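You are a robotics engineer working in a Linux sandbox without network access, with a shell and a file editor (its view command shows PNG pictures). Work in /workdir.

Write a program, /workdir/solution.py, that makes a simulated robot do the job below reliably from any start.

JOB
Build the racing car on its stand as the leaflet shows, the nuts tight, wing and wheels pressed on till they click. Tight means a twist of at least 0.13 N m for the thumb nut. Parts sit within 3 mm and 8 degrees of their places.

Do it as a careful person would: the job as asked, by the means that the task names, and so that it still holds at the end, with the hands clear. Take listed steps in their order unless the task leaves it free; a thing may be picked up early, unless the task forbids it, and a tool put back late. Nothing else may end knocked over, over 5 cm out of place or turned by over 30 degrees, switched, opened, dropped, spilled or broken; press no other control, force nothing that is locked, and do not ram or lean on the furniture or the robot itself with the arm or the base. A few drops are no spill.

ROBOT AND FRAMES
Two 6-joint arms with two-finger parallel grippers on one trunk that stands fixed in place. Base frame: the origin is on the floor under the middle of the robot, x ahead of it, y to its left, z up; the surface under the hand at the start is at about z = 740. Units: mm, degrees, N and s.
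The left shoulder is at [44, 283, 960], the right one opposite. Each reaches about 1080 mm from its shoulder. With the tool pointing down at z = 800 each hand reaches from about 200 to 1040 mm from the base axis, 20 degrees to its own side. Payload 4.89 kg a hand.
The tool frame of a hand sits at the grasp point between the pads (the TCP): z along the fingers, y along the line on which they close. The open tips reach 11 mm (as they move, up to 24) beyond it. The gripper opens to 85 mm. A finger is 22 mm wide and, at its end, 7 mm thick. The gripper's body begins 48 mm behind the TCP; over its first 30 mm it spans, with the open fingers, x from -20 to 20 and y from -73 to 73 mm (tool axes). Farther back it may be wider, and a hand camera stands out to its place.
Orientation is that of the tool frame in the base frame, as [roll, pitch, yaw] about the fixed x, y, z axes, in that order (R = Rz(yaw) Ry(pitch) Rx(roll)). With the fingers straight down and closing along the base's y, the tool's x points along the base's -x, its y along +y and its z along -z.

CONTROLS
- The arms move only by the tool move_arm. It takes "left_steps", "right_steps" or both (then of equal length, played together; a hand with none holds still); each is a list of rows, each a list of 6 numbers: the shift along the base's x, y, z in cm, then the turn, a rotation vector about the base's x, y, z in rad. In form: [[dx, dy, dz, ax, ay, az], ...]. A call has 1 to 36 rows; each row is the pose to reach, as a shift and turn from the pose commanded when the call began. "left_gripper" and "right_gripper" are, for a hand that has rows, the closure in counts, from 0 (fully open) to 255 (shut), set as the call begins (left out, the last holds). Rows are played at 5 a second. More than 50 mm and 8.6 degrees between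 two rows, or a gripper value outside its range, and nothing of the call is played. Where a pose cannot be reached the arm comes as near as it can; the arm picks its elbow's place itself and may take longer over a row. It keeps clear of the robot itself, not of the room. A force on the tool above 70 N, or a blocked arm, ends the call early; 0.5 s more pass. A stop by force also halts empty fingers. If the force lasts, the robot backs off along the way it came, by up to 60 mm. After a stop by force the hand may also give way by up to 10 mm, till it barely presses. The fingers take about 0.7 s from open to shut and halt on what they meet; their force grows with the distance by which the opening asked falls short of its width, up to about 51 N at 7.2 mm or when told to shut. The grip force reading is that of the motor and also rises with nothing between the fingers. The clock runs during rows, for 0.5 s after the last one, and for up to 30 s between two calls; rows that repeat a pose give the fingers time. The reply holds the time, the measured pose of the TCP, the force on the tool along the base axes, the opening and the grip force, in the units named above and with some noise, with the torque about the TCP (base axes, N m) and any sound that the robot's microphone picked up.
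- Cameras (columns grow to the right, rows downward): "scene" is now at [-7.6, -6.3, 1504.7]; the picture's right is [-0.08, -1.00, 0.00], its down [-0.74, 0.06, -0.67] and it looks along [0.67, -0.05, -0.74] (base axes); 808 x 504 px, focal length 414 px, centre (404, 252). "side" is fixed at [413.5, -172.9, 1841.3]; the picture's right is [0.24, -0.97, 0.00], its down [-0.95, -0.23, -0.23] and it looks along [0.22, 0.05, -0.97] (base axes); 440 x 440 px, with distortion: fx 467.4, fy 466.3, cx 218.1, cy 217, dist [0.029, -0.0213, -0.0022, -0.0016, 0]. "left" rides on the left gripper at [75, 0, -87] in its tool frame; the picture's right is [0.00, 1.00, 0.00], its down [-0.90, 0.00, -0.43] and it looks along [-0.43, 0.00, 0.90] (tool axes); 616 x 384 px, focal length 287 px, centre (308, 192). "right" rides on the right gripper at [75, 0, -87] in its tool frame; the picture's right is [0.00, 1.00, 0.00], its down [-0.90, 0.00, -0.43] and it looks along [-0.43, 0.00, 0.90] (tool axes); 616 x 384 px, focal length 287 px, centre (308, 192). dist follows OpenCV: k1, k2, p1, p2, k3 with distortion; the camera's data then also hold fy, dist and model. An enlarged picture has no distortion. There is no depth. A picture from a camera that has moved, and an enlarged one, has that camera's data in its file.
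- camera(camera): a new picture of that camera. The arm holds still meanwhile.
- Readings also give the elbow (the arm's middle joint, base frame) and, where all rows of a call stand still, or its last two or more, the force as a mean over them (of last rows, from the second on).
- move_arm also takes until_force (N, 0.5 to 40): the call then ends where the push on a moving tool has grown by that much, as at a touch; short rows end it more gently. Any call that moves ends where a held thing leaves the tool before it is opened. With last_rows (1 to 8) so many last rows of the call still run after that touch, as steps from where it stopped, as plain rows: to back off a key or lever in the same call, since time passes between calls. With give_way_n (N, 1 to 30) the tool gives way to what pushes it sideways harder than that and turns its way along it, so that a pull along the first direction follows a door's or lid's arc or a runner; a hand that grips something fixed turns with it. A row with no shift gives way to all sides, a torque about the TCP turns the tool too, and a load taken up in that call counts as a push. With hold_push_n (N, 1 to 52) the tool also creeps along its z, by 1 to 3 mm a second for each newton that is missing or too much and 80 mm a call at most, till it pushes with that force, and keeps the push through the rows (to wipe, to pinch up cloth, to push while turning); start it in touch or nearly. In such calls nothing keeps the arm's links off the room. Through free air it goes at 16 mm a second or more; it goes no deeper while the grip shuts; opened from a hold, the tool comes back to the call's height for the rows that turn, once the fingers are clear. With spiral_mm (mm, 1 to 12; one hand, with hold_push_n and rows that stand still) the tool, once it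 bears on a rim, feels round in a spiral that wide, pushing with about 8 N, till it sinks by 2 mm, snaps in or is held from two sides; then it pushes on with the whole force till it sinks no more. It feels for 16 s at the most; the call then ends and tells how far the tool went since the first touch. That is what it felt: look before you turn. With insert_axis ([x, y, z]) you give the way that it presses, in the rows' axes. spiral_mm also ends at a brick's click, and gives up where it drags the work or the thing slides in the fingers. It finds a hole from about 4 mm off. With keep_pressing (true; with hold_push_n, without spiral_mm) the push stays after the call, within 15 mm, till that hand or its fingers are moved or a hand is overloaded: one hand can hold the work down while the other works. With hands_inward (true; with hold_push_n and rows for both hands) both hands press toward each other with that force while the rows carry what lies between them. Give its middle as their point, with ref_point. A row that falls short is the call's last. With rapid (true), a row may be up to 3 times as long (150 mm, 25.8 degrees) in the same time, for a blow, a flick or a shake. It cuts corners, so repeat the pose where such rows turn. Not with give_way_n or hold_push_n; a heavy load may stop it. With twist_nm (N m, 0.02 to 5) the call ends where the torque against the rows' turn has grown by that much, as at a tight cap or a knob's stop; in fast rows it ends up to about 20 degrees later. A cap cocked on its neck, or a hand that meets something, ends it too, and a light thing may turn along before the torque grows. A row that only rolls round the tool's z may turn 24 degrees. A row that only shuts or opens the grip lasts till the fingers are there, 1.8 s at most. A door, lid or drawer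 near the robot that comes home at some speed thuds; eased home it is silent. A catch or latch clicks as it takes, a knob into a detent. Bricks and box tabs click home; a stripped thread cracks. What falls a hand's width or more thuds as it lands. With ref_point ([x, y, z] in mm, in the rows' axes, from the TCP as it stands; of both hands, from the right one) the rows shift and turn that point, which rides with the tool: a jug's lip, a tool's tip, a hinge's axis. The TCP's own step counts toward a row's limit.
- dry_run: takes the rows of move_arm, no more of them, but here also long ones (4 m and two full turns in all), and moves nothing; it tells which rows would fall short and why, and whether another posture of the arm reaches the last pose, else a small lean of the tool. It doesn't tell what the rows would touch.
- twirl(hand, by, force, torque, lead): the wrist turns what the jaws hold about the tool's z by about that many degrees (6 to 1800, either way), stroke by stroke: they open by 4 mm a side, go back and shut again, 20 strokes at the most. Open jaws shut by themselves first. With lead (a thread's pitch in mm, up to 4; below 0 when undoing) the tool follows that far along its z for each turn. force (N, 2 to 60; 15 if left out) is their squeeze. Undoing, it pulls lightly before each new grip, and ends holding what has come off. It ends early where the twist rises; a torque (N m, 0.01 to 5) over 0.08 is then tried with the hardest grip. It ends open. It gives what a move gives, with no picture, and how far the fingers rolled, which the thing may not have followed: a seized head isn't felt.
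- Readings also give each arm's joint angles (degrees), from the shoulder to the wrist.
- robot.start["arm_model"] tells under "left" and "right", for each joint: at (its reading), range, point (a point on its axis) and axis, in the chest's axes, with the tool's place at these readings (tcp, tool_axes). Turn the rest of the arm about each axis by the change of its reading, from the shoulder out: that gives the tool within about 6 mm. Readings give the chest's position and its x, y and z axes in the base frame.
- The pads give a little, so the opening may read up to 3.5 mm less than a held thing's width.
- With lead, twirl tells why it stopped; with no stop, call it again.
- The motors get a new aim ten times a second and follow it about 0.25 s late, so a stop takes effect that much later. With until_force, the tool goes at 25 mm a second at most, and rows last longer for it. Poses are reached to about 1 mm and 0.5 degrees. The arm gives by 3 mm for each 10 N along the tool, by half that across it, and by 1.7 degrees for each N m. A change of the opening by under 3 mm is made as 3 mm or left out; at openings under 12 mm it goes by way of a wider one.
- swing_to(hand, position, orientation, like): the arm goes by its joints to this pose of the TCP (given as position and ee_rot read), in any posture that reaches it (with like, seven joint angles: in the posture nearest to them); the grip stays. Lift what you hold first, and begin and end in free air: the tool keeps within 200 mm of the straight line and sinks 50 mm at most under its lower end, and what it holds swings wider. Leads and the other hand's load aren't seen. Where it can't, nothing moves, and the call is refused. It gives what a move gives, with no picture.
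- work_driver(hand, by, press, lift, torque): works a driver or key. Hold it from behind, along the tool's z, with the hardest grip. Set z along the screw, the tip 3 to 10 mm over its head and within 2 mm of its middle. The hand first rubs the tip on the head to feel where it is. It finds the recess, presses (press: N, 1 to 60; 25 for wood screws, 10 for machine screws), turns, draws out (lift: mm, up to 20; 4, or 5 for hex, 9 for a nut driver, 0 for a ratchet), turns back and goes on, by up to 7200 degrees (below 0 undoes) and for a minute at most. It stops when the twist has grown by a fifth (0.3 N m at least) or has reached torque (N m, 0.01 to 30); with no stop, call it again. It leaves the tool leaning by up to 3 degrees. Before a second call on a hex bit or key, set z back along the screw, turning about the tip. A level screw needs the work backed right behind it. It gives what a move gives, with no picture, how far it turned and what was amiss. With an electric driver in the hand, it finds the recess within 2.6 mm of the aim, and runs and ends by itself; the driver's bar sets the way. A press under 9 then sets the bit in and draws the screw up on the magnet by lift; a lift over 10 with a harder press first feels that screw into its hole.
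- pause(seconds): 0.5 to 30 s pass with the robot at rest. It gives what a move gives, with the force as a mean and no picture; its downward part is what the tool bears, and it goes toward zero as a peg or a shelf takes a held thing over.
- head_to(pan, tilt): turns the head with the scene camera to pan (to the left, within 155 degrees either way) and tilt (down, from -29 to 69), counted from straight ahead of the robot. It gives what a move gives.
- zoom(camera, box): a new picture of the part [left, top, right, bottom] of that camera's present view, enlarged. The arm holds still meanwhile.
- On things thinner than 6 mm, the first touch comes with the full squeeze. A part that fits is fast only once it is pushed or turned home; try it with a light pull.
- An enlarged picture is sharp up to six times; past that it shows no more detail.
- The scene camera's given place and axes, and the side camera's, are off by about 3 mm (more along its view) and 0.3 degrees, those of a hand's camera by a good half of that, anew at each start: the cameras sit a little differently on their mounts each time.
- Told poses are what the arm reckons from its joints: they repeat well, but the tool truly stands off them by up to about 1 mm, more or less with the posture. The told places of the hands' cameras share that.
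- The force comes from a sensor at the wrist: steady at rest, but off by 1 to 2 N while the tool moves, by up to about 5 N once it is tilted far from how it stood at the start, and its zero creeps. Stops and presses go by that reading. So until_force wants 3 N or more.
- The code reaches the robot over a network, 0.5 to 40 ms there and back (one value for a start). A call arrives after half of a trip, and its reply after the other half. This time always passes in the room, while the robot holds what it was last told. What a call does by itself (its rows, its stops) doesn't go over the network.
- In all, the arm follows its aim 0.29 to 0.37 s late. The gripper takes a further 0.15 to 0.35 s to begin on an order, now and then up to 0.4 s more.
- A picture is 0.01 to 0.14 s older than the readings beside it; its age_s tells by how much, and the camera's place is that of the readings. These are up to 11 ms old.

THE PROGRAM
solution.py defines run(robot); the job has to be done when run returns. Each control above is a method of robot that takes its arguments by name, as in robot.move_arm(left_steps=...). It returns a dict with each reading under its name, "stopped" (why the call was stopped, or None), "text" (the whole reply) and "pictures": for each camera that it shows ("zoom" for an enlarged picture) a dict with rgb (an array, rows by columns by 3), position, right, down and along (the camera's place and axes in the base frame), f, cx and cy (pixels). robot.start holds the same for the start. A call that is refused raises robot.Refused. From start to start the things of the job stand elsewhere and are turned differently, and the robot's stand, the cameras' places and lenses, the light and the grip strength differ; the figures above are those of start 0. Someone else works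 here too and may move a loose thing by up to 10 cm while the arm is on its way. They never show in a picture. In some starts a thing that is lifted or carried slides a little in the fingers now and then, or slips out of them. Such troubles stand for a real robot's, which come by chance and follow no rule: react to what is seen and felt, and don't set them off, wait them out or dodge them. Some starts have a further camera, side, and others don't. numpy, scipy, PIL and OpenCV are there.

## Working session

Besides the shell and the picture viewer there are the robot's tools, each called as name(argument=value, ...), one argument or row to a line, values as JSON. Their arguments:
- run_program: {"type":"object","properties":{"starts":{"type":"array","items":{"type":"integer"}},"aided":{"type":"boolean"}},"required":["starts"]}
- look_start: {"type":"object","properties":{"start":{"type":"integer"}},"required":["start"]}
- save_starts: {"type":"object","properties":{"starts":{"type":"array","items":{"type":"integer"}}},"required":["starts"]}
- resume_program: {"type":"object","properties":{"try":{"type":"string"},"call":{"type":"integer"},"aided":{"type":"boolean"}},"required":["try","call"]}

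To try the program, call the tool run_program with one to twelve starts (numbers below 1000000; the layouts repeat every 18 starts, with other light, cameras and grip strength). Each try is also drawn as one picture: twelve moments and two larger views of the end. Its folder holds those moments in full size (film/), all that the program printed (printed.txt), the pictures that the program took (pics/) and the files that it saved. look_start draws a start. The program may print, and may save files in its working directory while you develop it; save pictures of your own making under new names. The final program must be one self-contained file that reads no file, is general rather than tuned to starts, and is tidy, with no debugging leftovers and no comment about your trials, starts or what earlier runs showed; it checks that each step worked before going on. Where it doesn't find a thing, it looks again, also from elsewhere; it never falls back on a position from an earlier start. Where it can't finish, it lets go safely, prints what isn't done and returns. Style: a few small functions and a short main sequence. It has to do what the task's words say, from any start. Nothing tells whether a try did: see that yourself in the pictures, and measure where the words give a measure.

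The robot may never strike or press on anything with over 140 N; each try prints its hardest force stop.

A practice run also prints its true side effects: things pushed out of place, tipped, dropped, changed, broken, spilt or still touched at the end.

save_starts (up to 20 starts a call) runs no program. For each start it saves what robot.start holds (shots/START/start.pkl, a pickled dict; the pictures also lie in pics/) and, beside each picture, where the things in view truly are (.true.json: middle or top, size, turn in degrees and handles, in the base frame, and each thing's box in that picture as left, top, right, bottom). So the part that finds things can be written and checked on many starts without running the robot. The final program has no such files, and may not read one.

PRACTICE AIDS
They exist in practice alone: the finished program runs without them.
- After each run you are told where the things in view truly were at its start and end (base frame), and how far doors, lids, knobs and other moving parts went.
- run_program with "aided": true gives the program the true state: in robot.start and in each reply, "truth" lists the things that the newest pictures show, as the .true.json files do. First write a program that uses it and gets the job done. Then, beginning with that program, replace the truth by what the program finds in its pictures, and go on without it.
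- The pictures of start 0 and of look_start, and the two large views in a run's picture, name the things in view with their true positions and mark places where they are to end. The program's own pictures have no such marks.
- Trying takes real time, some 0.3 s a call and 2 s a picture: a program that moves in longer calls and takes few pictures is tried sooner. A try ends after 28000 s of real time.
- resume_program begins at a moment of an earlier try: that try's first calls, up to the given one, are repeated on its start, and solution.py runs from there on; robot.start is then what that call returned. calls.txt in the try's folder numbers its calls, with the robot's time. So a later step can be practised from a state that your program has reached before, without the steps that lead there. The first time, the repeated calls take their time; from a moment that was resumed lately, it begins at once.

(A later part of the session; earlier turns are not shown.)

```bash
cd /workdir && cat src/f_bench.py
```

```text
# ---------------------------------------------------------------- the bench and the ways over it

class Bench:
    """All that is known of the work place."""

    def __init__(self, robot):
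        self.robot, self.head = robot, Camera(robot, "scene")
        self.hands = Hand(robot, "left"), Hand(robot, "right")
        self.eye = None                     # the pose of the head's camera
        self.car = self.stand = None        # the chassis, and its pose when it is in its place
        self.fixtures = []                  # models and poses of what stays where it is
        self.loose, self.refuted = [], []   # parts on the table; sightings that were wrong
        self.fitted = []                    # kinds and seats of the parts on the car
        self.handled = set()                # the kinds of which a part may have tumbled
        self.tried = []                     # kinds and hands of the attempts that have gone wrong
        self.failed = []                    # poses of a tool at which a grasp has failed
        self.lenience = 0.0                 # by how much a sighting may fall short, once a search has found nothing

    def other(self, hand):
        return self.hands[hand is self.hands[0]]

    def place(self, kind, seat):
        return (self.stand if kind is chassis else self.car.pose) @ seat

    def leave(self, thing):
        """Notes that a thing has left a hand; it has to be looked at again before it is taken."""
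        thing.sure = False
        if thing is not self.car:
            self.loose.append(thing)

    def misplaced(self, slack, angle):
        """Whether the car has slid along its stand by more than the slack, or has left its bed between the cheeks."""
        along, *across = (inverse(self.stand) @ self.car.pose)[:3, 3]
        return abs(along) > slack or np.linalg.norm(across) > 2 or apart(self.stand, self.car.pose)[1] > angle

    def strapped(self):
        """Whether the car can be lifted by its strap."""
        return [kind for kind, _ in self.fitted].count(nut) == nut.count

    def occupied(self, seat):
        return any(apart(seat, taken)[0] < 1 for _, taken in self.fitted)

    def shapes(self, without=None):
        """The models and poses of everything but the hands, what they hold, and one thing."""
        held = [without, *(hand.load for hand in self.hands)]
        things = [thing for thing in (self.car, *self.loose) if thing and thing not in held]
        return (self.fixtures + [(thing.kind.model, thing.pose) for thing in things]
                + [shape for thing in self.loose for shape in thing.holder()]
                + [(kind.model, self.car.pose @ seat) for kind, seat in self.fitted])

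    def blockers(self, without=None):
        """What may hide a thing from a camera."""
        shapes = [shape for shape in self.shapes(without) if shape[0] not in (RACK, BLOCK)]
        return shapes + [shape for hand in self.hands for shape in hand.shapes()]

    def obstacles(self, hand, without=None):
        """What a hand must keep clear of. The other hand counts if it is at work; otherwise it makes room."""
        other = self.other(hand)
        busy = other.load or other.way_out is not None
        return self.shapes(without) + ([*other.shapes(), (BULK, other.pose)] if busy else [])

    def missing(self, kind):
        known = [thing.kind for thing in (*self.loose, *(hand.load for hand in self.hands)) if thing]
        return kind.count - (known + [fitted for fitted, _ in self.fitted]).count(kind)


def moving_shapes(tool, opening, carried=None):
    """The models and poses of a hand; `carried` is the model of its load and the tool's pose in that model's frame."""
    load = [(carried[0], tool @ inverse(carried[1]))] if carried else []
    return [(gripper(round(opening)), tool), (BULK, tool), *load]


def free(hand, tool, opening, obstacles, margin, carried=None):
    """Whether a hand can be at a pose."""
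    joints, moving = posture(hand.sign, tool), moving_shapes(tool, opening, carried)
    if joints is None or joints[0][:, 2].min() < TABLE + 75:
        return False
    if min(apply(pose, model.corners)[:, 2].min() for model, pose in moving[:2]) < TABLE + 1.2:
        return False
    for model, pose in obstacles:
        if any(collide(*shape, model, pose, margin) for shape in moving):
            return False
        if model.reach > 55 and model.distance(apply(inverse(pose), joints[0])).min() < 62:
            return False
    return True


def free_line(hand, start, goal, opening, obstacles, margin, carried=None):
    poses = straight(hand.sign, start, goal, 10 + 2 * margin)
    return poses is not None and all(free(hand, pose, opening, obstacles, margin, carried) for pose in poses)


def strain(hand, tool):
    """How awkward a pose is for an arm; upright, near and with the wrist in mid range is easiest."""
    joints = posture(hand.sign, tool) if tool[2, 2] < -0.45 else None
    stretch = np.linalg.norm(joints[0][2, :2] - (60, 420 * hand.sign)) if joints else 0
    if stretch < 230:
        return np.inf
    return np.degrees(np.arccos(min(-tool[2, 2], 1))) + 0.03 * abs(joints[1]) + 0.03 * stretch


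def route(bench, hand, goal, opening):
    """Poses that lead up, across and down to the goal, clear of everything."""
    carried = (hand.load.kind.model, hand.hold) if hand.load else None
    width = hand.opening if hand.load else opening
    # A part that has just fallen cannot be where the hand is.
    guessed = next((thing for thing in bench.loose if not thing.sure and collide(
        thing.kind.model, thing.pose, gripper(round(width)), hand.aim, 2)), None)
    obstacles = bench.obstacles(hand, guessed)

    def raised(tool, height):
        lowest = min(apply(pose, model.corners)[:, 2].min() for model, pose in moving_shapes(tool, 0, carried))
        return shift(z=max(0, TABLE + height - lowest)) @ tool

    beside = [shift(x, y * hand.sign) @ goal for x, y in ((-20, 150), (-20, -150), (-200, 0))]
    detours = [], *([pose] for pose in beside), [shift(520, 150 * hand.sign, TABLE + 330) @ DOWN]
    for detour, height in product(detours, (70, 105, 140, 180, 230, 300)):
        corners = [hand.aim, *(raised(pose, height) for pose in (hand.aim, *detour, goal)), goal]
        legs = list(zip(corners, corners[1:], [1, *[12] * (len(detour) + 1), 1]))
        legs = [leg for leg in legs if max(apart(*leg[:2])) > 0.01]
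        if all(free_line(hand, start, end, width, obstacles, margin, carried) for start, end, margin in legs):
            return [pose for start, end, _ in legs for pose in straight(hand.sign, start, end, 45) + [end]] or [goal]
    raise Trouble(f"the {hand.side} arm finds no free way")


def park(bench, hand):
    """Takes an idle hand out of the other's way and out of the head's view."""
    home = shift(400, 520 * hand.sign, TABLE + 360) @ DOWN
    if not hand.load and hand.way_out is None and apart(hand.aim, home)[0] > 20:
        hand.follow(route(bench, hand, home, hand.opening))


def travel(bench, hand, goal, opening=None):
    park(bench, bench.other(hand))
    hand.draw_back()
    if opening is not None and opening < hand.opening - 3:
        hand.grip(opening)
    hand.follow(route(bench, hand, goal, max(hand.opening, opening or 0)), opening)


@dataclass
class Grasp:
    """A way to take a thing and to put it down again."""
    hand: Hand
    hold: np.ndarray        # the tool's pose in the thing's frame
    width: float
    tool: np.ndarray        # the tool's pose as it grips
    way_out: np.ndarray     # its pose before and after that
    goal: np.ndarray        # the thing's pose at the end


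def way_out(hand, tool, opening, obstacles, carried=None):
    """A free pose that lies a straight move away from a pose among things, or None."""
    level = unit(tool[:3, 2] * (-1, -1, 0))
    for way in (UP, -tool[:3, 2], level + 0.12 * UP)[:1 if tool[2, 2] < -0.99 else 3]:
        goal = shift(*55 * way) @ tool
        if strain(hand, goal) < np.inf and free_line(hand, tool, goal, opening, obstacles, 1.5, carried):
            return goal
    return None


def outward(kind, pose, distance):
    """The pose of a part that stands this far out of its place."""
    return pose @ shift(*-distance * np.array(kind.inward))


def suits_seat(kind, hold):
    """Whether a part can be fitted in this hold.

    No finger may lie across its way, a nut must turn with the wrist, and the wing must not hide the car.
    """
    return not (abs(hold[:3, 1] @ kind.inward) > 0.5 or kind is nut and np.abs(hold[:2, 2:]).max() > 0.01
                or kind is wing and (hold @ CAMERA)[0, 3] > 30)


def arrival(hand, kind, hold, width, goal, obstacles, seated):
    """The goal, turned as suits the arm, if a part so held can be brought there and let go; otherwise None."""
    for pose in sorted((goal @ twin for twin in kind.twins), key=lambda pose: strain(hand, pose @ hold)):
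        end, hover = pose @ hold, shift(z=30) @ pose @ hold
        if strain(hand, end) == np.inf or seated and not suits_seat(kind, hold):
            break
        if seated:
            end = outward(kind, pose, 0 if kind.snaps else kind.short) @ hold
            hover = outward(kind, pose, kind.travel + 12) @ hold
        if (abs(end[2, 1]) < 0.55 and free(hand, end, width + 4, obstacles, 1.5)
                and way_out(hand, end, width + 4, obstacles) is not None
                and free_line(hand, hover, shift(z=30) @ hover, width, obstacles, 1.5, (kind.model, hold))):
            return pose
    return None


def grips_on(bench, thing, hands, indices):
    """The ways to put holds on a thing, the easiest first: the cost, the hand, the hold's index and the tool's pose."""
    kind, options = thing.kind, []
    for hand, index, twin in product(hands, indices, kind.twins):
        hold, _, poorness = kind.holds[index]
        tool = thing.pose @ twin @ hold
        failures = bench.tried.count((kind, hand)) + 3 * sum(
            np.linalg.norm(tool - other) < 5 and abs(tool[:3, 1] @ other[:3, 1]) > 0.9 for other in bench.failed)
        options.append((poorness + strain(hand, tool) + 25 * failures, hand, index, tool))
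    return sorted((option for option in options if option[0] < np.inf), key=lambda option: option[0])


def departure(hand, thing, index, tool, obstacles):
    """The way out with a thing from a pose at which it is gripped, or None if there is no room to take it so."""
    model, (hold, width, _) = thing.kind.model, thing.kind.holds[index]
    if not (free(hand, tool, width + 8, obstacles, 2) and free(hand, tool, width, [], 0)):
        return None
    # A thing lifts freely off what it stands in or leans against.
    untouched = [shape for shape in obstacles if not collide(model, thing.pose, *shape, 2)]
    return way_out(hand, tool, width + 8, untouched, (model, hold))


def plan_grasp(bench, thing, goals, hands, seated=False):
    """The easiest grasp with which a thing gets to the first of the goals that can be had, or None."""
    kind, options = thing.kind, grips_on(bench, thing, hands, range(len(thing.kind.holds)))
    obstacles = {hand: bench.obstacles(hand, thing) for hand in hands}

    @cache
    def exit_pose(rank):
        _, hand, index, tool = options[rank]
        return departure(hand, thing, index, tool, obstacles[hand])

    for wish in goals:
        best, least, endings = None, np.inf, {}
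        for rank, (cost, hand, index, tool) in enumerate(options):
            hold, width, _ = kind.holds[index]
            if cost + 20 >= least or not seated and exit_pose(rank) is None:
                continue
            if (hand, index) not in endings:
                endings[hand, index] = arrival(hand, kind, hold, width, wish, obstacles[hand], seated)
            goal = endings[hand, index]
            if goal is not None and cost + strain(hand, goal @ hold) < least and exit_pose(rank) is not None:
                best, least = Grasp(hand, hold, width, tool, exit_pose(rank), goal), cost + strain(hand, goal @ hold)
        if best:
            return best
    return None


def offers(bench, thing, hand, point, wanted):
    """Different grasps with which a hand leans to its own side and shows a thing at a point for the wanted hold."""
    kind, obstacles, offered = thing.kind, bench.shapes(thing), []
    for _, _, index, tool in grips_on(bench, thing, [hand], range(len(kind.holds))):
        hold, width, _ = kind.holds[index]
        if any(np.less(apart(tool, earlier), (6, 20)).all() for earlier in offered):
            continue
        if (exit_pose := departure(hand, thing, index, tool, obstacles)) is not None:
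            offered.append(tool)
            for lean in (45, 60):
                ways = [turn("zx", (roll, -lean * hand.sign)) @ DOWN @ inverse(hold) for roll in range(0, 360, 15)]
                way = min(ways, key=lambda way: min((way @ twin @ wanted)[2, 2] for twin in kind.twins))
                goal = shift(*point - apply(way, kind.model.middle)) @ way
                if strain(hand, goal @ hold) < np.inf and free(hand, goal @ hold, width, obstacles, 12):
                    yield Grasp(hand, hold, width, tool, exit_pose, goal)


def plan_handover(bench, thing, goal, hand, point):
    """The grasps with which the other hand takes a tumbled thing and this one takes it over for its seat, or None."""
    kind, obstacles = thing.kind, bench.shapes(thing)
    endings = {index: pose for index, (hold, width, poorness) in enumerate(kind.holds)
               if poorness < 23 and (pose := arrival(hand, kind, hold, width, goal, obstacles, True)) is not None}
    if not endings:
        return None
    best = min(endings, key=lambda index: kind.holds[index][2] + strain(hand, endings[index] @ kind.holds[index][0]))
    for first in islice(offers(bench, thing, bench.other(hand), point, kind.holds[best][0]), 30):
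        offered = first.goal @ first.hold
        giver = moving_shapes(offered, first.width + 8)
        for _, _, index, tool in grips_on(bench, Thing(kind, first.goal), [hand], endings):
            hold, width, _ = kind.holds[index]
            if not free(hand, tool, width + 8, giver, 4):
                continue
            way_in = way_out(hand, tool, width + 8, [*obstacles, *giver, (kind.model, first.goal)])
            taker = moving_shapes(tool, width, (kind.model, inverse(first.goal) @ tool))
            if way_in is not None and way_out(first.hand, offered, first.width + 4, taker) is not None:
                return first, Grasp(hand, hold, width, tool, way_in, endings[index])
    return None


def plan_drag(bench, thing):
    """A hand, poses for its shut fingers on the way to a thing and just over it, and a shift into the open; or None."""
    model, shapes = thing.kind.model, bench.shapes(thing)

    def room(move, margins):
        return sum(not any(collide(model, move @ thing.pose, *shape, margin) for shape in shapes) for margin in margins)

    moves = [shift(*apply(turn("z", yaw), (45, 0, 0))) for yaw in range(0, 360, 20)]
    moves = [move for move in moves if all(room(shift(*share * move[:3, 3]), [-2]) for share in (0.1, 0.3, 0.6))]
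    moves = sorted(moves, key=lambda move: -room(move, range(0, 60, 4)))[:4]
    for lean, move, yaw, roll in product((0, 20, 40, 55), moves, range(0, 360, 30), range(0, 360, 90)):
        tool = shift(*thing.middle) @ turn("zyz", (roll, lean, yaw)) @ DOWN @ shift(z=-tip(0))
        hand = min(bench.hands, key=lambda hand: strain(hand, tool))
        while collide(gripper(0), tool, model, thing.pose, 3):
            tool = shift(z=1) @ tool
        if strain(hand, tool) < np.inf and free_line(hand, shift(z=-3) @ tool, move @ tool, 0, shapes, 2):
            ways = [way_out(hand, pose, 0, shapes) for pose in (tool, move @ tool)]
            if all(way is not None for way in ways):
                return hand, ways[0], tool, move
    return None


def viewpoint(bench, thing, earlier=()):
    """The hand and the pose of its tool from which a thing shows best, well to the side of the earlier views."""
    model, options = thing.kind.model, []
    points, shapes = apply(thing.pose, model.points[::len(model.points) // 40 + 1]), bench.shapes(thing)
    hands = [hand for hand in bench.hands if not hand.load and hand.way_out is None]
    for yaw, lean in product(range(0, 360, 30), (10, -5, -20, -35)):
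        tool = turn("yz", (lean, yaw)) @ DOWN
        along = (tool @ CAMERA)[:3, 2]
        eye = thing.middle - along * (190 + model.reach)
        tool = shift(*eye - (tool @ CAMERA)[:3, 3]) @ tool
        hidden = np.any([shape.hides(apply(inverse(pose), eye), apply(inverse(pose), points)) for shape, pose in shapes
                         if shape not in (RACK, BLOCK)], axis=0)
        # Which way round a thing lies is told by its top, or by either face of a wheel.
        facing = abs(along @ thing.pose[:3, 1]) if thing.kind is wheel else max(-along @ thing.pose[:3, 2], 0)
        same = any(view.pose[:3, 2] @ along > 0.85 for view in earlier)
        cost = 150 * (hidden.mean() + max(0, 0.45 - facing) + same)
        options += [(cost + strain(hand, tool) + 0.05 * apart(hand.aim, tool)[1] + 0.02 * apart(hand.aim, tool)[0],
                     hand, tool) for hand in hands]
    for cost, hand, tool in sorted(options, key=lambda option: option[0]):
        if cost < np.inf and free_line(hand, shift(z=40) @ tool, tool, WIDEST, bench.obstacles(hand), 12):
            with suppress(Trouble):
                route(bench, hand, tool, WIDEST)
                return hand, tool
    raise Trouble(f"no hand can get a look at the {thing.kind.name}")
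```

```bash
cd /workdir && cat src/g_finding.py && cat dev/wrap.py && cat dev/lg.sh
```

```text
# ---------------------------------------------------------------- finding things

def find_car(bench):
    """Finds the chassis with the head's camera, sets both hands' cameras up over it and measures it."""
    for hand in bench.hands:
        park(bench, hand)
    told = bench.head.first
    bench.eye = shift(*told["position"])
    bench.eye[:3, :3] = Rotation.from_matrix(np.c_[told["right"], told["down"], told["along"]]).as_matrix()
    scene = bench.head.snap(bench.eye)
    rests = [(np.eye(4), 360)]
    sightings = [recognise([scene], CHASSIS, "dark", (x, y, TABLE), rests, 50)
                 for x, y, _ in colour_spots(scene, "dark", 50, 90, 10)]
    for _, seed in ranked(sightings)[:3]:
        poses = [pose for hand in bench.hands if (pose := meet_car(bench, hand, seed)) is not None]
        if len(poses) == 2:
            break
    else:
        raise Trouble("the chassis was not found")
    bench.stand, bench.car = poses[1], Thing(chassis, poses[1], True)
    seen = measure([scene], CHASSIS, bench.stand, (5, 5, 0, 0, 0, 0.3))[0]
    bench.eye = scene.pose = bench.stand @ inverse(seen) @ bench.eye
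    leaflet = likeness(scene.behind([(CHASSIS, bench.stand)]), LEAFLET, "white", [bench.stand], 150)[0][1]
    leaflet = bench.stand @ shift(y=(inverse(bench.stand) @ leaflet)[1, 3])
    bench.fixtures = [(STAND, bench.stand), (LEAFLET, measure([scene], LEAFLET, leaflet, (0, 15, 0, 0, 0, 0))[0])]


def meet_car(bench, hand, seed):
    """The pose of the chassis as a hand sees it near the seed, or None."""
    travel(bench, hand, shift(*seed[:2, 3] - (20, 0), TABLE + 220) @ DOWN, WIDEST)
    view, = hand.look(None)
    hand.calibrate()
    view, = hand.look(None)
    view = view.behind(hand.shapes())
    score, pose = recognise([view], CHASSIS, "dark", seed[:3, 3], [(np.eye(4), 360)], 50)
    pose = measure([view], CHASSIS, pose, (2, 2, 1, 0, 0, 1))[0]
    return pose if score > 0.45 else None


def head_views(bench):
    """Enlarged views from the head of all the table round the stand."""
    for hand in bench.hands:
        park(bench, hand)
    tiles = [[(x + dx, y + dy, 20) for dx in (-190, 190) for dy in (-250, 250)]
             for x in (-160, 140) for y in (-190, 190)]
    return [bench.head.snap(bench.eye, apply(bench.stand, tile)) for tile in tiles]


def clashes(bench, thing, pose, depth):
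    """Whether a thing at this pose would lie deeper than this inside something else."""
    return any(collide(thing.kind.model, pose, model, where, -6 if model in (STAND, LEAFLET, CHASSIS) else -depth)
               or model.reach < 80 and apart(pose, where)[0] < 8
               for model, where in bench.shapes(thing) if model not in (RACK, BLOCK))


def needed(bench, thing):
    """The score from which a sighting counts; what lies far out may well belong to other work."""
    return thing.kind.plain - bench.lenience + max(0, np.abs(thing.middle - bench.stand[:3, 3]).max() - 370) / 600


def spot(bench, views, kind, rests):
    """Adds the best sightings of a kind to the loose things, as far as some are missing."""
    sightings, blockers = [], bench.blockers()
    height, size = apply(rests[0][0], kind.model.middle)[2], int(np.clip(kind.model.reach, 24, 45))
    underside = kind.model.solids[0].colour if len(rests) > 1 else None
    for view, colour in product((view.behind(blockers) for view in views), {kind.colour, underside} - {None}):
        sightings += [recognise([view], kind.model, kind.colour, (x, y, TABLE), rests, 0.5 * kind.model.reach + 6)
                      for x, y, _ in colour_spots(view, colour, height, size, kind.count + 4)]
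    for surplus, pose in ranked((score - 0.8 * needed(bench, Thing(kind, pose)), pose) for score, pose in sightings):
        thing = Thing(kind, pose)
        wrong = any(other.kind is kind and np.linalg.norm(other.middle - thing.middle) < 20 for other in bench.refuted)
        if surplus > 0 and bench.missing(kind) and not (wrong or clashes(bench, thing, pose, 2)):
            bench.loose.append(thing)


def look_at(bench, thing, earlier=()):
    """A close view of a thing from the best side that has not been tried."""
    hand, tool = viewpoint(bench, thing, earlier)
    travel(bench, hand, tool, WIDEST)
    view, = hand.look(around(thing.middle, 1.3 * thing.kind.model.reach + 30))
    return view.behind(bench.blockers(thing))


def look_closer(bench, thing, views):
    """Settles how a thing that has been moved lies: a chassis may lean, and a box on its side hide its marks."""
    if thing is bench.car:
        sight_chassis(thing, views)
    for _ in range(3):
        thing.pose = way_round(views, thing.kind.model, thing.pose)
        top = thing.pose[:3, 2]
        if len(thing.kind.model.bodies) > 1 or top[2] < -0.7 or any(view.pose[:3, 2] @ top < -0.35 for view in views):
            return
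        views = [*views, look_at(bench, thing, views)]


def confirm(bench, thing):
    """Has a hand measure a loose thing, and forgets it if it is not there.

    A thing that may have tumbled, or that is hard to make out, is looked at from more than one side.
    """
    kind, handled = thing.kind, thing.kind in bench.handled
    looks, rests = (kind.model, kind.colour), kind.rests if handled else kind.rests[:1]
    views, matches = [look_at(bench, thing)] if handled else [], []
    slack, least = 110 if kind is chassis else 25 + 0.3 * kind.model.reach, needed(bench, thing)
    while len(views) < 3 and (not matches or 0.2 < matches[0][0] < least + 0.1):
        views.insert(0, look_at(bench, thing, views))
        latest = views[:1 + handled]
        matches = ranked([*matches, recognise(latest, *looks, (*thing.middle[:2], TABLE), rests, slack),
                          verdict(latest, *looks, thing.pose)])
    if handled and kind is not chassis and matches[0][0] < least + 0.1:
        score, pose = recognise_askew(views[:2], *looks, thing.pose, slack)
        if not clashes(bench, thing, pose, 5) and Thing(kind, pose).bottom > TABLE - 3:
            matches = ranked([*matches, (score - 0.05, pose)])
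    if matches[0][0] > least:
        thing.pose, thing.sure = matches[0][1], True
        if handled:
            look_closer(bench, thing, views)
    elif thing is bench.car:
        raise Trouble("the chassis cannot be found")
    else:
        bench.loose.remove(thing)
        bench.refuted.append(thing)


def inspect(bench):
    """Has a hand look at each thing whose pose is in doubt."""
    while doubtful := [thing for thing in (bench.car, *bench.loose) if not thing.sure]:
        confirm(bench, max(doubtful, key=lambda thing: (thing.kind is aerial, -thing.middle[1])))


def take_stock(bench, views):
    """Looks for all that is missing in these views; returns whether everything is accounted for."""
    for tumbled in (False, True):
        for _ in range(3):
            for kind in KINDS:
                if bench.missing(kind) and (kind in bench.handled or not tumbled):
                    spot(bench, views, kind, kind.rests[1:] if tumbled else kind.rests[:1])
            refuted = len(bench.refuted)
            inspect(bench)
            if len(bench.refuted) == refuted:
                break
    return not any(map(bench.missing, KINDS))


def sweep(bench):
    """Whole views from the hands, one after the other, that take in the table round the stand."""
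    for (x, y, yaw), side in product(((-30, 170, -90), (-260, 80, 0), (60, 300, 0), (-200, 300, 0)), BOTH):
        hand = bench.hands[side < 0]
        tool = shift(*bench.stand[:2, 3] + (x, y * side), TABLE + 200) @ turn("z", yaw * side) @ DOWN
        if not hand.load and free(hand, tool, WIDEST, bench.obstacles(hand), 15):
            travel(bench, hand, tool, WIDEST)
            yield hand.look(None)


def survey(bench, most=None):
    """Looks from one place after another until everything is accounted for; returns whether it is."""
    bench.refuted.clear()
    return any(take_stock(bench, views) for views in chain([head_views(bench)], islice(sweep(bench), most)))


def search_car(bench, kind):
    """Looks from two sides for a part that may have fallen on the car."""
    views = []
    while len(views) < 2 and bench.missing(kind):
        views.append(look_at(bench, bench.car, views))
        alike = [shape for shape in views[-1].blockers if any(solid.colour == kind.colour for solid in shape[0].solids)]
        for point in colour_spots(views[-1].behind(alike), kind.colour, 60, 30, 6):
            if bench.missing(kind) and (np.abs(apply(inverse(bench.car.pose), point)[:2]) < (160, 80)).all():
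                bench.loose.append(Thing(kind, shift(*point - kind.model.middle)))
                inspect(bench)


def search(bench, kind):
    """The loose things of a kind; any that is missing is looked for in all ways to lie, on the table and the car."""
    inspect(bench)
    for lenience in (0, 0.06, 0.12):
        if bench.missing(kind):
            bench.lenience = max(bench.lenience, lenience)
            bench.handled.add(kind)
            survey(bench, 0)
            search_car(bench, kind)
        if bench.missing(kind):
            survey(bench)
        if things := [thing for thing in bench.loose if thing.kind is kind]:
            return things
    raise Hopeless(f"the {kind.name} cannot be found")


def sight_load(hand, views):
    """Measures how the hand holds its load: much as it was taken, unless a slide along the fingers fits better."""
    views, pivot = [view.behind(hand.shapes()) for view in views], hand.pose @ shift(z=tip(hand.width) - 5)
    model, known, slack = hand.load.kind.model, hand.carried().pose, (0.4, 0.4, 1, 0.3, 2, 0.3)
    pose, share = measure(views, model, known, (0.8, 0.4, 0.3, 0.3, 1, 0.3), pivot)
    for slide, spread, doubt in ((2.5, slack, 0.003), (5, slack, 0.03), (-2.5, slack, 0.03),
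                                 (0, (4, 0.5, 4, 0.5, 6, 0.5), 0.1)):
        slid, better = measure(views, model, shift(*slide * pivot[:3, 2]) @ known, spread, pivot)
        if better > share + doubt and apart(inverse(slid) @ pivot, inverse(pose) @ pivot)[0] > 1.6:
            pose, share = slid, better
    hand.hold = inverse(pose) @ hand.pose
    return share


def sight_chassis(car, views):
    """Measures the chassis, which may have slid along its stand or have ridden up on a cheek.

    The fewer edges show, the better either has to fit to be believed.
    """
    pose = level = shift(*car.pose[:3, 3]) @ turn("z", heading(car.pose))
    doubt, share = 8 / (1 + sum(len(view.visible(CHASSIS, level)) for view in views)), 0
    for slide in sorted(range(-40, 41, 5), key=abs):
        if abs(slide) <= 10 or share < 0.4:
            slid, better = measure(views, CHASSIS, level @ shift(slide), (2, 1, 0.7, 0.1, 0.1, 0.8))
            if better > share + doubt * bool(slide):
                pose, share = slid, better
    tilted, better = measure(views, CHASSIS, pose, (1, 1, 1.5, 2, 2, 0.7))
    if better > share + doubt + 0.015 and apart(tilted, pose)[1] > 0.9:
        pose, share = tilted, better
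    car.sure = share > 0.3
    if not car.sure:
        raise Trouble("the car is not where it should be")
    car.pose = pose


def sight_car(bench, hand, *frames):
    """Measures the chassis anew, and the hand's load; returns the views."""
    views = [view.behind(bench.blockers()) for view in hand.look(*frames)]
    if hand.load is not bench.car:
        sight_chassis(bench.car, views)
    if hand.load:
        sight_load(hand, views)
    return views


def free_spots(bench, kind, ways, most):
    """Poses in which a thing can be left on bare table: so many for each of these ways to lie, the handiest first."""
    view = bench.head.snap(bench.eye).behind(bench.blockers())
    wood = view.from_above(coloured(view.rgb, "wood"), TABLE_GRID) > 0.5
    # The table's front face looks like more table top.
    wood = cv2.medianBlur(np.uint8(wood & np.roll(wood, 12, axis=1)), 5)
    room = 3 * cv2.distanceTransform(wood, cv2.DIST_L2, 5)
    shapes, margin = bench.shapes() + [(CHASSIS, bench.stand)], 20 if kind is chassis else 32
    places = sorted(product(range(-380, 40, 20), range(-320, 321, 20)), key=lambda p: np.hypot(p[0] + 150, 0.8 * p[1]))

    def roomy(pose):
        cells = np.int32((apply(pose, kind.model.points)[:, :2] - TABLE_GRID[0, 0, :2]) / 3)
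        cells = np.clip(cells, 0, np.array(room.shape[::-1]) - 1)
        return (room[cells[:, 1], cells[:, 0]].min() > margin - 8
                and not any(collide(kind.model, pose, *shape, margin) for shape in shapes))

    for way in ways:
        poses = (shift(*bench.stand[:2, 3] + place, TABLE) @ turn("z", yaw) @ way
                 for place, yaw in product(places, (0, 90, -90, 180, 45, -45, 135, -135)))
        yield from islice(filter(roomy, poses), most)


# ================================================================ practice-only logging
import pickle as _pk, time as _tm, traceback as _tb, os as _os, sys as _sys
np.set_printoptions(suppress=True, linewidth=200, precision=2)
_TN = {'finned controller': controller, 'small receiver': receiver, 'steering servo': servo, 'car motor': motor, 'car battery': battery, 'battery strap': strap,
       'thumb nut': nut, 'aerial tube': aerial, 'rear wing': wing, 'front bumper': bumper, 'racing wheel': wheel, 'car chassis': chassis}
class _Spy:
    def __init__(s, robot, replay=()):
        s._on = 0; s.r, s.log, s.replay, s.t, s.truth, s.Refused = robot, [], list(replay), 0, None, robot.Refused
        s.start = s.replay.pop(0)[2] if s.replay else robot.start
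        s.log.append(('start', {}, s._pack(s.start)))
        if replay: s.start = s._unpack(s.start)
    def _pack(s, r):
        r = dict(r); r['pictures'] = {k: dict(p, rgb=p['rgb'] if isinstance(p['rgb'], bytes) else cv2.imencode('.png', p['rgb'], [16, 1])[1].tobytes()) for k, p in (r.get('pictures') or {}).items()}
        return r
    def _unpack(s, r):
        return dict(r, pictures={k: dict(p, rgb=cv2.imdecode(np.frombuffer(p['rgb'], np.uint8), 1)) for k, p in r['pictures'].items()})
    def __getattr__(s, name):
        def call(**a):
            if len(s.log) > 2600: raise SystemExit('call cap')
            if s.replay:
                n, a0, r = s.replay.pop(0)
                if n != name: raise SystemExit(f'replay diverged at call {len(s.log)}: {n} vs {name}')
                s.log.append((n, a0, r)); r = s._unpack(r)
            else:
                r = getattr(s.r, name)(**a); s.log.append((name, a, s._pack(r if name in ('camera', 'zoom') else dict(r, pictures={}))))
            s.t = r.get('t', s.t)
            if name in ('camera', 'zoom'): s.truth = r.get('truth')
            _T = {t['name']: t['centre'] for t in r.get('truth') or []}
            if 'front bumper' in _T and 'car chassis' in _T and getattr(s, '_on', 0) == 1 and _T['front bumper'][2] - _T['car chassis'][2] > -17.5 and abs(_T['front bumper'][1] - _T['car chassis'][1]) > 3.5:
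                s._on = 2; _p('JUMP', _T['front bumper'], _T['car chassis'])
            odd = [l for l in r['text'].split('\n') if l and not l.startswith(('left', 'right', 'chest', 'head', 't:'))] if name not in ('camera', 'zoom') else []
            odd = [l[:110] for l in odd if 'changed by as much' not in l and not l.startswith('strokes')]
            if odd: _p('   !', name, odd)
            return r
        return call
_S = None
_out = None
def _p(*a): print(f'[{len(_S.log) - 1} {_S.t:.0f}s]', *a, flush=True, file=_out)
def _six(T): return np.r_[T[:3, 3], np.degrees(Rotation.from_matrix(T[:3, :3]).as_rotvec())]
def _xyh(T): return np.r_[T[:3, 3], heading(T)].round(1)
def _true(kind, point):
    c = [t for t in _S.truth or [] if _TN.get(t['name']) is kind]
    if not c: return ''
    t = min(c, key=lambda t: np.linalg.norm(t['centre'] - point)); return f"true-est {(t['centre'] - point).round(1)} yaw {t.get('yaw')} tilt {t.get('tilt')}"
def _hook(name, after=None, before=None):
    f = globals()[name]
    def g(*a, **k):
        t0 = _tm.process_time(); b = before(*a, **k) if before else None
        r = f(*a, **k)
        if after: after(r, b, _tm.process_time() - t0, *a, **k)
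        return r
    globals()[name] = g
_last = {}
def _keep(n): return lambda r, *a, **k: _last.__setitem__(n, r)
_hook('recognise_askew', lambda r, b, t, *a: _p('  askew', f'{r[0]:.2f}', _six(r[1]).round(1), f'{t:.0f}s'))
_hook('unseated', lambda r, b, t, bench: _p('UNSEATED', [k.name for k, _ in r]))
_hook('verdict', _keep('verdict')); _hook('ranked', _keep('ranked')); _hook('measure', lambda r, b, t, views, model, *a: model is CHASSIS and _last.__setitem__('carshare', r[1]))
_lean = lambda T: round(np.degrees(np.arccos(min(1, -T[2, 2]))))
_hook('find_car', lambda r, b, t, bench: _p('car', _xyh(bench.stand), 'leaflet y', (inverse(bench.stand) @ bench.fixtures[1][1])[1, 3].round(), [_six(inverse(CAMERA) @ h.mount) for h in bench.hands]))
_hook('spot', lambda r, b, t, bench, views, kind, rests: _p('spot', kind.name, [_xyh(x.pose).round().tolist() for x in bench.loose[b:]], f'{t:.1f}s'), lambda bench, *a: len(bench.loose))
_hook('confirm', lambda r, b, t, bench, thing: _p('confirm', thing.kind.name, round(thing.kind.tumbled(thing.pose)), thing.sure, f"{_last['ranked'][0][0]:.2f} v{sum(n == 'zoom' for n, _, _ in _S.log[b[1]:])}", _xyh(thing.pose), 'moved', np.round(apart(b[0], thing.pose), 1), _true(thing.kind, thing.middle)), lambda bench, thing: (thing.pose, len(_S.log)))
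_hook('lies_as_known', lambda r, b, t, bench, hand, thing: _p('last look', thing.kind.name, r, f"{_last['verdict'][0]:.2f}", np.round(apart(b, _last['verdict'][1]), 1), _true(thing.kind, thing.middle)), lambda bench, hand, thing: _last.__setitem__('verdict', (-1, thing.pose)) or thing.pose)
_hook('plan_grasp', lambda r, b, t, bench, thing, goals, hands, seated=False: _p('plan', thing.kind.name, 'seat' if seated else 'aside', r and (r.hand.side, _lean(r.tool), _lean(r.goal @ r.hold), apply(r.hold, (0, 0, tip(r.width))).round(1), _xyh(r.goal).round()), f'{t:.1f}s'))
_hook('plan_handover', lambda r, b, t, bench, thing, *a: _p('plan', thing.kind.name, 'over', r and [(g.hand.side, _lean(g.tool), _lean(g.goal @ g.hold), apply(g.hold, (0, 0, tip(g.width))).round(1)) for g in r], f'{t:.1f}s'))
_hook('plan_drag', lambda r, b, t, bench, thing: _p('plan', thing.kind.name, 'drag', r and (r[0].side, _lean(r[2]), r[3][:2, 3]), f'{t:.1f}s'))
_hook('pick', lambda r, b, t, bench, thing, grasp: _p('picked', thing.kind.name, grasp.hand.opening))
_hook('sight_load', lambda r, b, t, hand, views: _p('  hold', f'{r:.2f}', _six(inverse(shift(z=tip(hand.width) - 5)) @ inverse(hand.hold) @ b @ shift(z=tip(hand.width) - 5))), lambda hand, views: hand.hold)
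_hook('sight_car', lambda r, b, t, bench, hand, *f: _p('  car', hand.side, _six(inverse(bench.stand) @ bench.car.pose), f"{_last.get('carshare', 0):.2f}"))
_hook('sits', lambda r, b, t, bench, kind, seat, hand=None: _p('SEAT', kind.name, r, len(_S.log) - b, f"{_last['verdict'][0]:.2f}", _six(inverse(bench.car.pose @ seat) @ _last['verdict'][1]).round(1), _true(kind, apply(bench.car.pose @ seat, kind.model.middle))), lambda *a: len(_S.log))
_hook('off_seat', lambda r, b, t, *a: _sys._getframe(2).f_code.co_name == 'insert' and r[0] < a[1].load.kind.travel + 1.6 and _p('  left', round(r[0], 2), r[1]))
def _bump(r, b, t, bench, hand, *f):
    if any(k is bumper for k, _ in bench.fitted):
        _S._on = _S._on or 1; seat = bench.car.pose @ shift(-128, 0, 43)
        vs = [v.behind(s for s in v.blockers if s[0] is not BUMPER) for v in r]; n = sum(len(v.visible(BUMPER, seat)) for v in vs)
        if n > 150:
            p, share = measure(vs, BUMPER, seat, (1, 1, .3, .1, .1, 1.5)); _p('  bump', n, f'{share:.2f}', _six(inverse(seat) @ p)[[0, 1, 5]])
_hook('sight_car', _bump)
_feel = Hand.feel
def _feel2(h, goal, force, step):
    r = _feel(h, goal, force, step)
    if _sys._getframe(1).f_code.co_name != 'insert' and (r or step < 2): _p('  feel', r, 'goal-pose', gap(h.pose, goal)[0], 'F', h.force)
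    return r
Hand.feel = _feel2
_play = play
def play(robot, paths, *a, **k):
    r = _play(robot, paths, *a, **k)
    if len(paths) > 1 and _sys._getframe(2).f_locals.get('force', 0) in (5, 15, 30, 45, 57) or 'snap' in r['text'] and len(paths) > 1: _p('  sq', *[f'{h.side[0]} {h.pose[:3, 3]} F{h.force - h.idle_force}' for h in paths])
    return r
_print = print
def print(*a, **k):
    if 'file' not in k and str(a[0]).startswith(('Setback', 'Stopped')):
        _p('TROUBLE', a[0], [f.name for f in _tb.extract_tb(_sys.exc_info()[2]) if f.name != 'g'][1:])
    _print(*a, **k)

def _names(): return {id(v): k for k, v in globals().items() if isinstance(v, (Model, Kind)) and not k.startswith('_')}
def _dump(b):
    n = _names(); cam = lambda c: (dict(c.first, rgb=np.zeros_like(c.first['rgb'])), c.gains)
    return dict(eye=b.eye, car=b.car.pose, stand=b.stand, fixtures=[(n[id(m)], p) for m, p in b.fixtures], loose=[(n[id(t.kind)], t.pose, t.sure) for t in b.loose],
                fitted=[(n[id(k)], s) for k, s in b.fitted], head=cam(b.head), hands=[(h.mount, h.aim, h.pose, h.opening, cam(h.camera)) for h in b.hands])
def _load(b, d):
    g = globals()
    b.eye, b.car, b.stand = d['eye'], Thing(chassis, d['car'], True), d['stand']
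    b.fixtures = [(g[m], p) for m, p in d['fixtures']]; b.loose = [Thing(g[k], p, s) for k, p, s in d['loose']]; b.fitted = [(g[k], s) for k, s in d['fitted']]
    b.head.first, b.head.gains = d['head']
    for h, (h.mount, h.aim, h.pose, h.opening, (h.camera.first, h.camera.gains)) in zip(b.hands, d['hands']): pass
_states = {}
def _save(r, b, t, bench, *a):
    _states[len(_S.log) - 1] = _dump(bench); _p('STATE', len(bench.fitted))
_hook('fit', _save); _hook('seat_chassis', _save)
_run = run
REPLAY = None
STATE = None
def run(robot):
    global _S, _out, find_car, clear_stand, seat_chassis, STEPS
    if not type(robot).__name__ == 'Off': _out = open('log.txt', 'w')
    _S = _Spy(robot, _pk.load(open(REPLAY[0], 'rb'))[:REPLAY[1] + 1] if REPLAY else ())
    if STATE:
        state = _pk.load(open(f'/workdir/runs/{STATE[0]}/states.pkl', 'rb'))[STATE[1]]
        if not REPLAY:
            whole = _pk.load(open(f'/workdir/runs/{STATE[0]}/log.pkl', 'rb'))
            _S.start = _S._unpack(whole[0][2]); _S.log = whole[:1] + [(n, a, dict(r, pictures={})) for n, a, r in whole[1:STATE[1] + 1]]
        else:
            _S.log += [(n, a, r) for n, a, r in _S.replay[:STATE[1]]]; _S.replay = _S.replay[STATE[1]:]
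        _states[STATE[1]] = state
        find_car, clear_stand, seat_chassis, STEPS = lambda bench: _load(bench, state), lambda bench: None, lambda bench: None, STEPS[len(state['fitted']):]
    t0 = _tm.time()
    try: _run(_S)
    except SystemExit as e: _p("exit", e)
    except BaseException: _p(_tb.format_exc()); print(_tb.format_exc()[-300:])
    finally:
        _p('END real', round(_tm.time() - t0), 'cpu', round(_tm.process_time()))
        if not type(robot).__name__ == 'Off': _pk.dump(_S.log, open('log.pkl', 'wb')); _pk.dump(_states, open('states.pkl', 'wb'))
#!/bin/sh
# lg.sh [RUN]: short log
for d in $(ls -d /workdir/runs/${1:-$(ls /workdir/runs | tail -1 | cut -c1-3)}*); do echo "== $d"; grep -v 'spot\|confirm.*True\|  car\|  hold\|last look.*True\|picked\|  sq\|STATE\|  left\|  feel' $d/log.txt | cut -c1-${W:-190} | sed 's/  */ /g; s/array//g'; done
```

```bash
cd /workdir/dev && cat xtumble.py && ls ../runs | tail -12 && awk 'length > 120 {print FILENAME": "FNR": "length}' ../src/*.py && cat t_flipseat.py | head -40 && cat lib.py | head -40
```

```text
# ---- experiment: lets each part fall once, leaning, over the table
_rng = np.random.default_rng()
_dropped, _insert = [], insert
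def insert(bench, hand, seat):
    kind = hand.load.kind
    key = (kind, round(seat[0, 3]) if kind is wheel else 0)
    if kind is chassis or key in _dropped or kind.name in globals().get('SKIP', ()): return _insert(bench, hand, seat)
    _dropped.append(key)
    for _ in range(300):
        tool = turn('zyz', (_rng.uniform(0, 360), _rng.uniform(45, 62), _rng.uniform(0, 360))) @ DOWN
        pose = tool @ inverse(hand.hold)
        low = apply(pose, kind.model.corners)[:, 2].min(); mid = apply(pose, kind.model.middle)
        tool = shift(bench.stand[0, 3] + _rng.uniform(max(-260, 470 - bench.stand[0, 3]), 100) - mid[0], bench.stand[1, 3] + _rng.uniform(-200, 200) - mid[1], TABLE + _rng.uniform(30, 80) - low) @ tool
        low = tool @ inverse(hand.hold); low = shift(z=TABLE - apply(low, kind.model.corners)[:, 2].min()) @ low
        if strain(hand, tool) < np.inf and free(hand, tool, hand.width + 10, bench.obstacles(hand), 12, (kind.model, hand.hold)) and not any(collide(kind.model, low, *s, 10) for s in bench.shapes()):
            try: poses = route(bench, hand, tool, hand.width); break
            except Trouble: pass
    else: return _insert(bench, hand, seat)
    hand.follow(poses)
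    hand.grip(hand.width + 14); hand.grip(0)
    _p('DROPPED', kind.name, _xyh(hand.carried().pose))
    raise Trouble('dropped on purpose')
def persist(bench, job, *details):
    for attempt in range(6):
        try:
            if attempt: recover(bench)
            if attempt == 3:
                for thing in bench.loose: thing.sure = False
            return job(bench, *details)
        except (Trouble, bench.robot.Refused) as trouble:
            print(f"Setback: {trouble}.")
        except Hopeless as trouble:
            print(f"Setback: HOPELESS {trouble}."); break
    _p('GIVEN UP', details[0].name if details else job.__name__)
    recover(bench)
    if not details or details[0] in (strap, battery): raise Hopeless('x')
SKIP = ('controller', 'servo', 'motor')
_dragged, _search = [], search
def search(bench, kind):
    things = _search(bench, kind)
    for t in things:
        if any(k is kind for k, _ in _dropped) and kind not in _dragged and not t.holder() and _rng.random() < .6:
            _dragged.append(kind); before = t.middle
            if drag(bench, t):
                _p('DRAGGED', kind.name, before, t.middle)
                return _search(bench, kind)
    return things
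051_start74
051_start75
051_start76
051_start80
051_start82
051_start83
052_start75
052_start82
053_start92
053_start98
054_start101
054_start102
../src/c_vision.py: 27: 121
../src/c_vision.py: 60: 122
../src/h_steps.py: 272: 123
"""agreement of seated boxes vs their half turns, from logs"""
from lib import *
import lib,glob,re
def view_at(L,n,st):
    side=L[n][1]['camera']; p=list(L[n][2]['pictures'].values())[0]; p=dict(p,rgb=cv2.imdecode(np.frombuffer(p['rgb'],np.uint8),1))
    r=next(L[k][2] for k in range(n,0,-1) if side+'_position' in L[k][2]); h=st['hands'][side=='right']
    c=Camera.__new__(Camera); c.gains=h[4][1]
    return c.view(p,shift(*r[side+'_position'])@turn('xyz',r[side+'_ee_rot'])@h[0])
def areas(views,model,pose): return np.array([sum(agreement(v,model,pose@f) for v in views) for f in [np.eye(4)]+[shift(*model.middle)@turn(a,180)@shift(*-model.middle) for a in 'xyz']])
if __name__=='__main__':
  for d in sorted(glob.glob('../runs/04[57]*')+glob.glob('../runs/05[13]*')):
    try: L=pickle.load(open(d+'/log.pkl','rb')); S=pickle.load(open(d+'/states.pkl','rb'))
    except Exception: continue
    out=[]
    for n,st in S.items():
        if st['fitted'] and st['fitted'][-1][0] in('receiver','battery','bumper') and L[n][0]=='zoom':
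            k=getattr(lib,st['fitted'][-1][0]); v=view_at(L,n,st); sc,pose=verdict([v],k.model,k.colour,st['car']@st['fitted'][-1][1],(.5,.5,3,3,3,2))
            a=areas([v],k.model,pose); out.append(f'{k.name[:3]} {a[0]:.0f} {(a[1:]-a[0]).round()}')
    print(d[8:],' | '.join(out),flush=True)
"""loads src files (letters) into this namespace + helpers for logged pictures"""
import glob as _g, os as _o, pickle, sys, time
for _f in sorted(_g.glob('/workdir/src/?_*.py')): exec(compile(open(_f).read(),_f,'exec'))
np.set_printoptions(suppress=True,linewidth=170,precision=2)
def log(s): return pickle.load(open([f for r in ('009','010','011') for f in _g.glob(f'/workdir/runs/{r}_start{s}/log.pkl')][-1],'rb'))
def overlay(view,things,gamma=.7,scale=1):
    im=np.ascontiguousarray((np.clip(view.rgb/255.,0,1)**gamma*255).astype(np.uint8)[...,::-1])
    if scale!=1: im=cv2.resize(im,None,fx=scale,fy=scale,interpolation=cv2.INTER_CUBIC if scale>1 else cv2.INTER_AREA)
    for model,pose in things:
        for u,v in (view.pixels(view.local(pose,view.visible(model,pose,3000)[:,:3]))+.5)*scale-.5: cv2.circle(im,(int(u*16),int(v*16)),9,(0,255,0),-1,cv2.LINE_AA,4)
    return im
def sheet(ims,cols,path='/tmp/a.png'):
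    ims=list(ims); h=max(i.shape[0] for i in ims); w=max(i.shape[1] for i in ims); ims=[np.pad(i,((0,h-i.shape[0]),(0,w-i.shape[1]),(0,0))) for i in ims]
    while len(ims)%cols: ims.append(ims[0]*0)
    cv2.imwrite(path,np.vstack([np.hstack(ims[k:k+cols]) for k in range(0,len(ims),cols)]))
def six(T): return np.r_[T[:3,3],np.degrees(Rotation.from_matrix(T[:3,:3]).as_rotvec())]
def xyzh(T): return np.r_[T[:3,3],heading(T)]
PAL=dict(wood=(90,130,160),yellow=(0,255,255),orange=(0,128,255),red=(0,0,255),pink=(200,100,255),purple=(200,0,140),blue=(255,60,0),green=(0,200,0),white=(255,255,255),grey=(130,130,130),dark=(0,0,0))
def classes(view):
    im=np.zeros((*view.rgb.shape[:2],3),np.uint8); im[:]=(200,200,0)
    for k,c in PAL.items(): im[coloured(view.rgb,k)]=c
    return im
TR={'finned controller':(CONTROLLER,'red',180,90,0),'small receiver':(RECEIVER,'yellow',360,90,0),'steering servo':(SERVO,'purple',360,90,3),'car motor':(MOTOR,'green',180,90,0),'car battery':(BATTERY,'blue',180,90,0),'battery strap':(STRAP,'orange',180,90,0),'thumb nut':(NUT,'yellow',10,0,0),'aerial tube':(AERIAL,'pink',10,0,0),'rear wing':(WING,'white',360,90,-6),'front bumper':(BUMPER,'grey',180,90,0),'racing wheel':(WHEEL,'dark',360,180,0)}
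def truths(L):
    T=[]
    for p in L:
        for t in p['truth'] or []:
            if t['name'] in TR and not any(n==t['name'] and np.linalg.norm(P[:2,3]-t['centre'][:2])<15 for n,P in T):
                _,_,_,dy,dx=TR[t['name']]; z={'racing wheel':776,'aerial tube':748}.get(t['name'],740)
                T.append((t['name'],shift(*t['centre'][:2],z)@turn('z',t['yaw']+dy)@shift(dx)))
    return T
```

```bash
cd /workdir && grep -l JUMP runs/*/log.txt; for d in runs/05[0-4]*; do echo $d $(grep -c . $d/log.txt) $(grep 'UNSEATED\|END' $d/log.txt | tr '\n' ' '); done
```

```text
runs/039_start9/log.txt
runs/040_start9/log.txt
runs/047_start56/log.txt
runs/054_start101/log.txt
runs/054_start102/log.txt
runs/050_start13 40 [105 166s] END real 242 cpu 35
runs/050_start14 39 [101 159s] END real 242 cpu 39
runs/050_start16 39 [105 169s] END real 254 cpu 38
runs/050_start3 42 [114 171s] END real 262 cpu 38
runs/050_start5 92 [186 265s] END real 360 cpu 63
runs/050_start7 84 [184 266s] END real 332 cpu 57
runs/050_start8 39 [104 163s] END real 246 cpu 38
runs/050_start9 39 [105 167s] END real 249 cpu 38
runs/051_start74 88 [252 457s] END real 562 cpu 82
runs/051_start75 255 [670 1309s] UNSEATED [] [671 1314s] END real 2094 cpu 85
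runs/051_start76 326 [965 1911s] UNSEATED [] [966 1916s] END real 2648 cpu 147
runs/051_start80 220 [635 1404s] END real 1639 cpu 104
runs/051_start82 455 [1312 2281s] UNSEATED [] [1313 2286s] END real 3050 cpu 211
runs/051_start83 466 [1249 2932s] END real 3746 cpu 818
runs/052_start75 1 [178 195s] END real 107 cpu 1
runs/052_start82 1 [178 188s] END real 104 cpu 1
runs/053_start92 198 [597 1107s] END real 1044 cpu 179
runs/053_start98 330 [815 1741s] END real 1782 cpu 440
runs/054_start101 528 [1283 3072s] END real 4328 cpu 663
runs/054_start102 421 [1194 2553s] UNSEATED [] [1195 2557s] END real 3837 cpu 227
```

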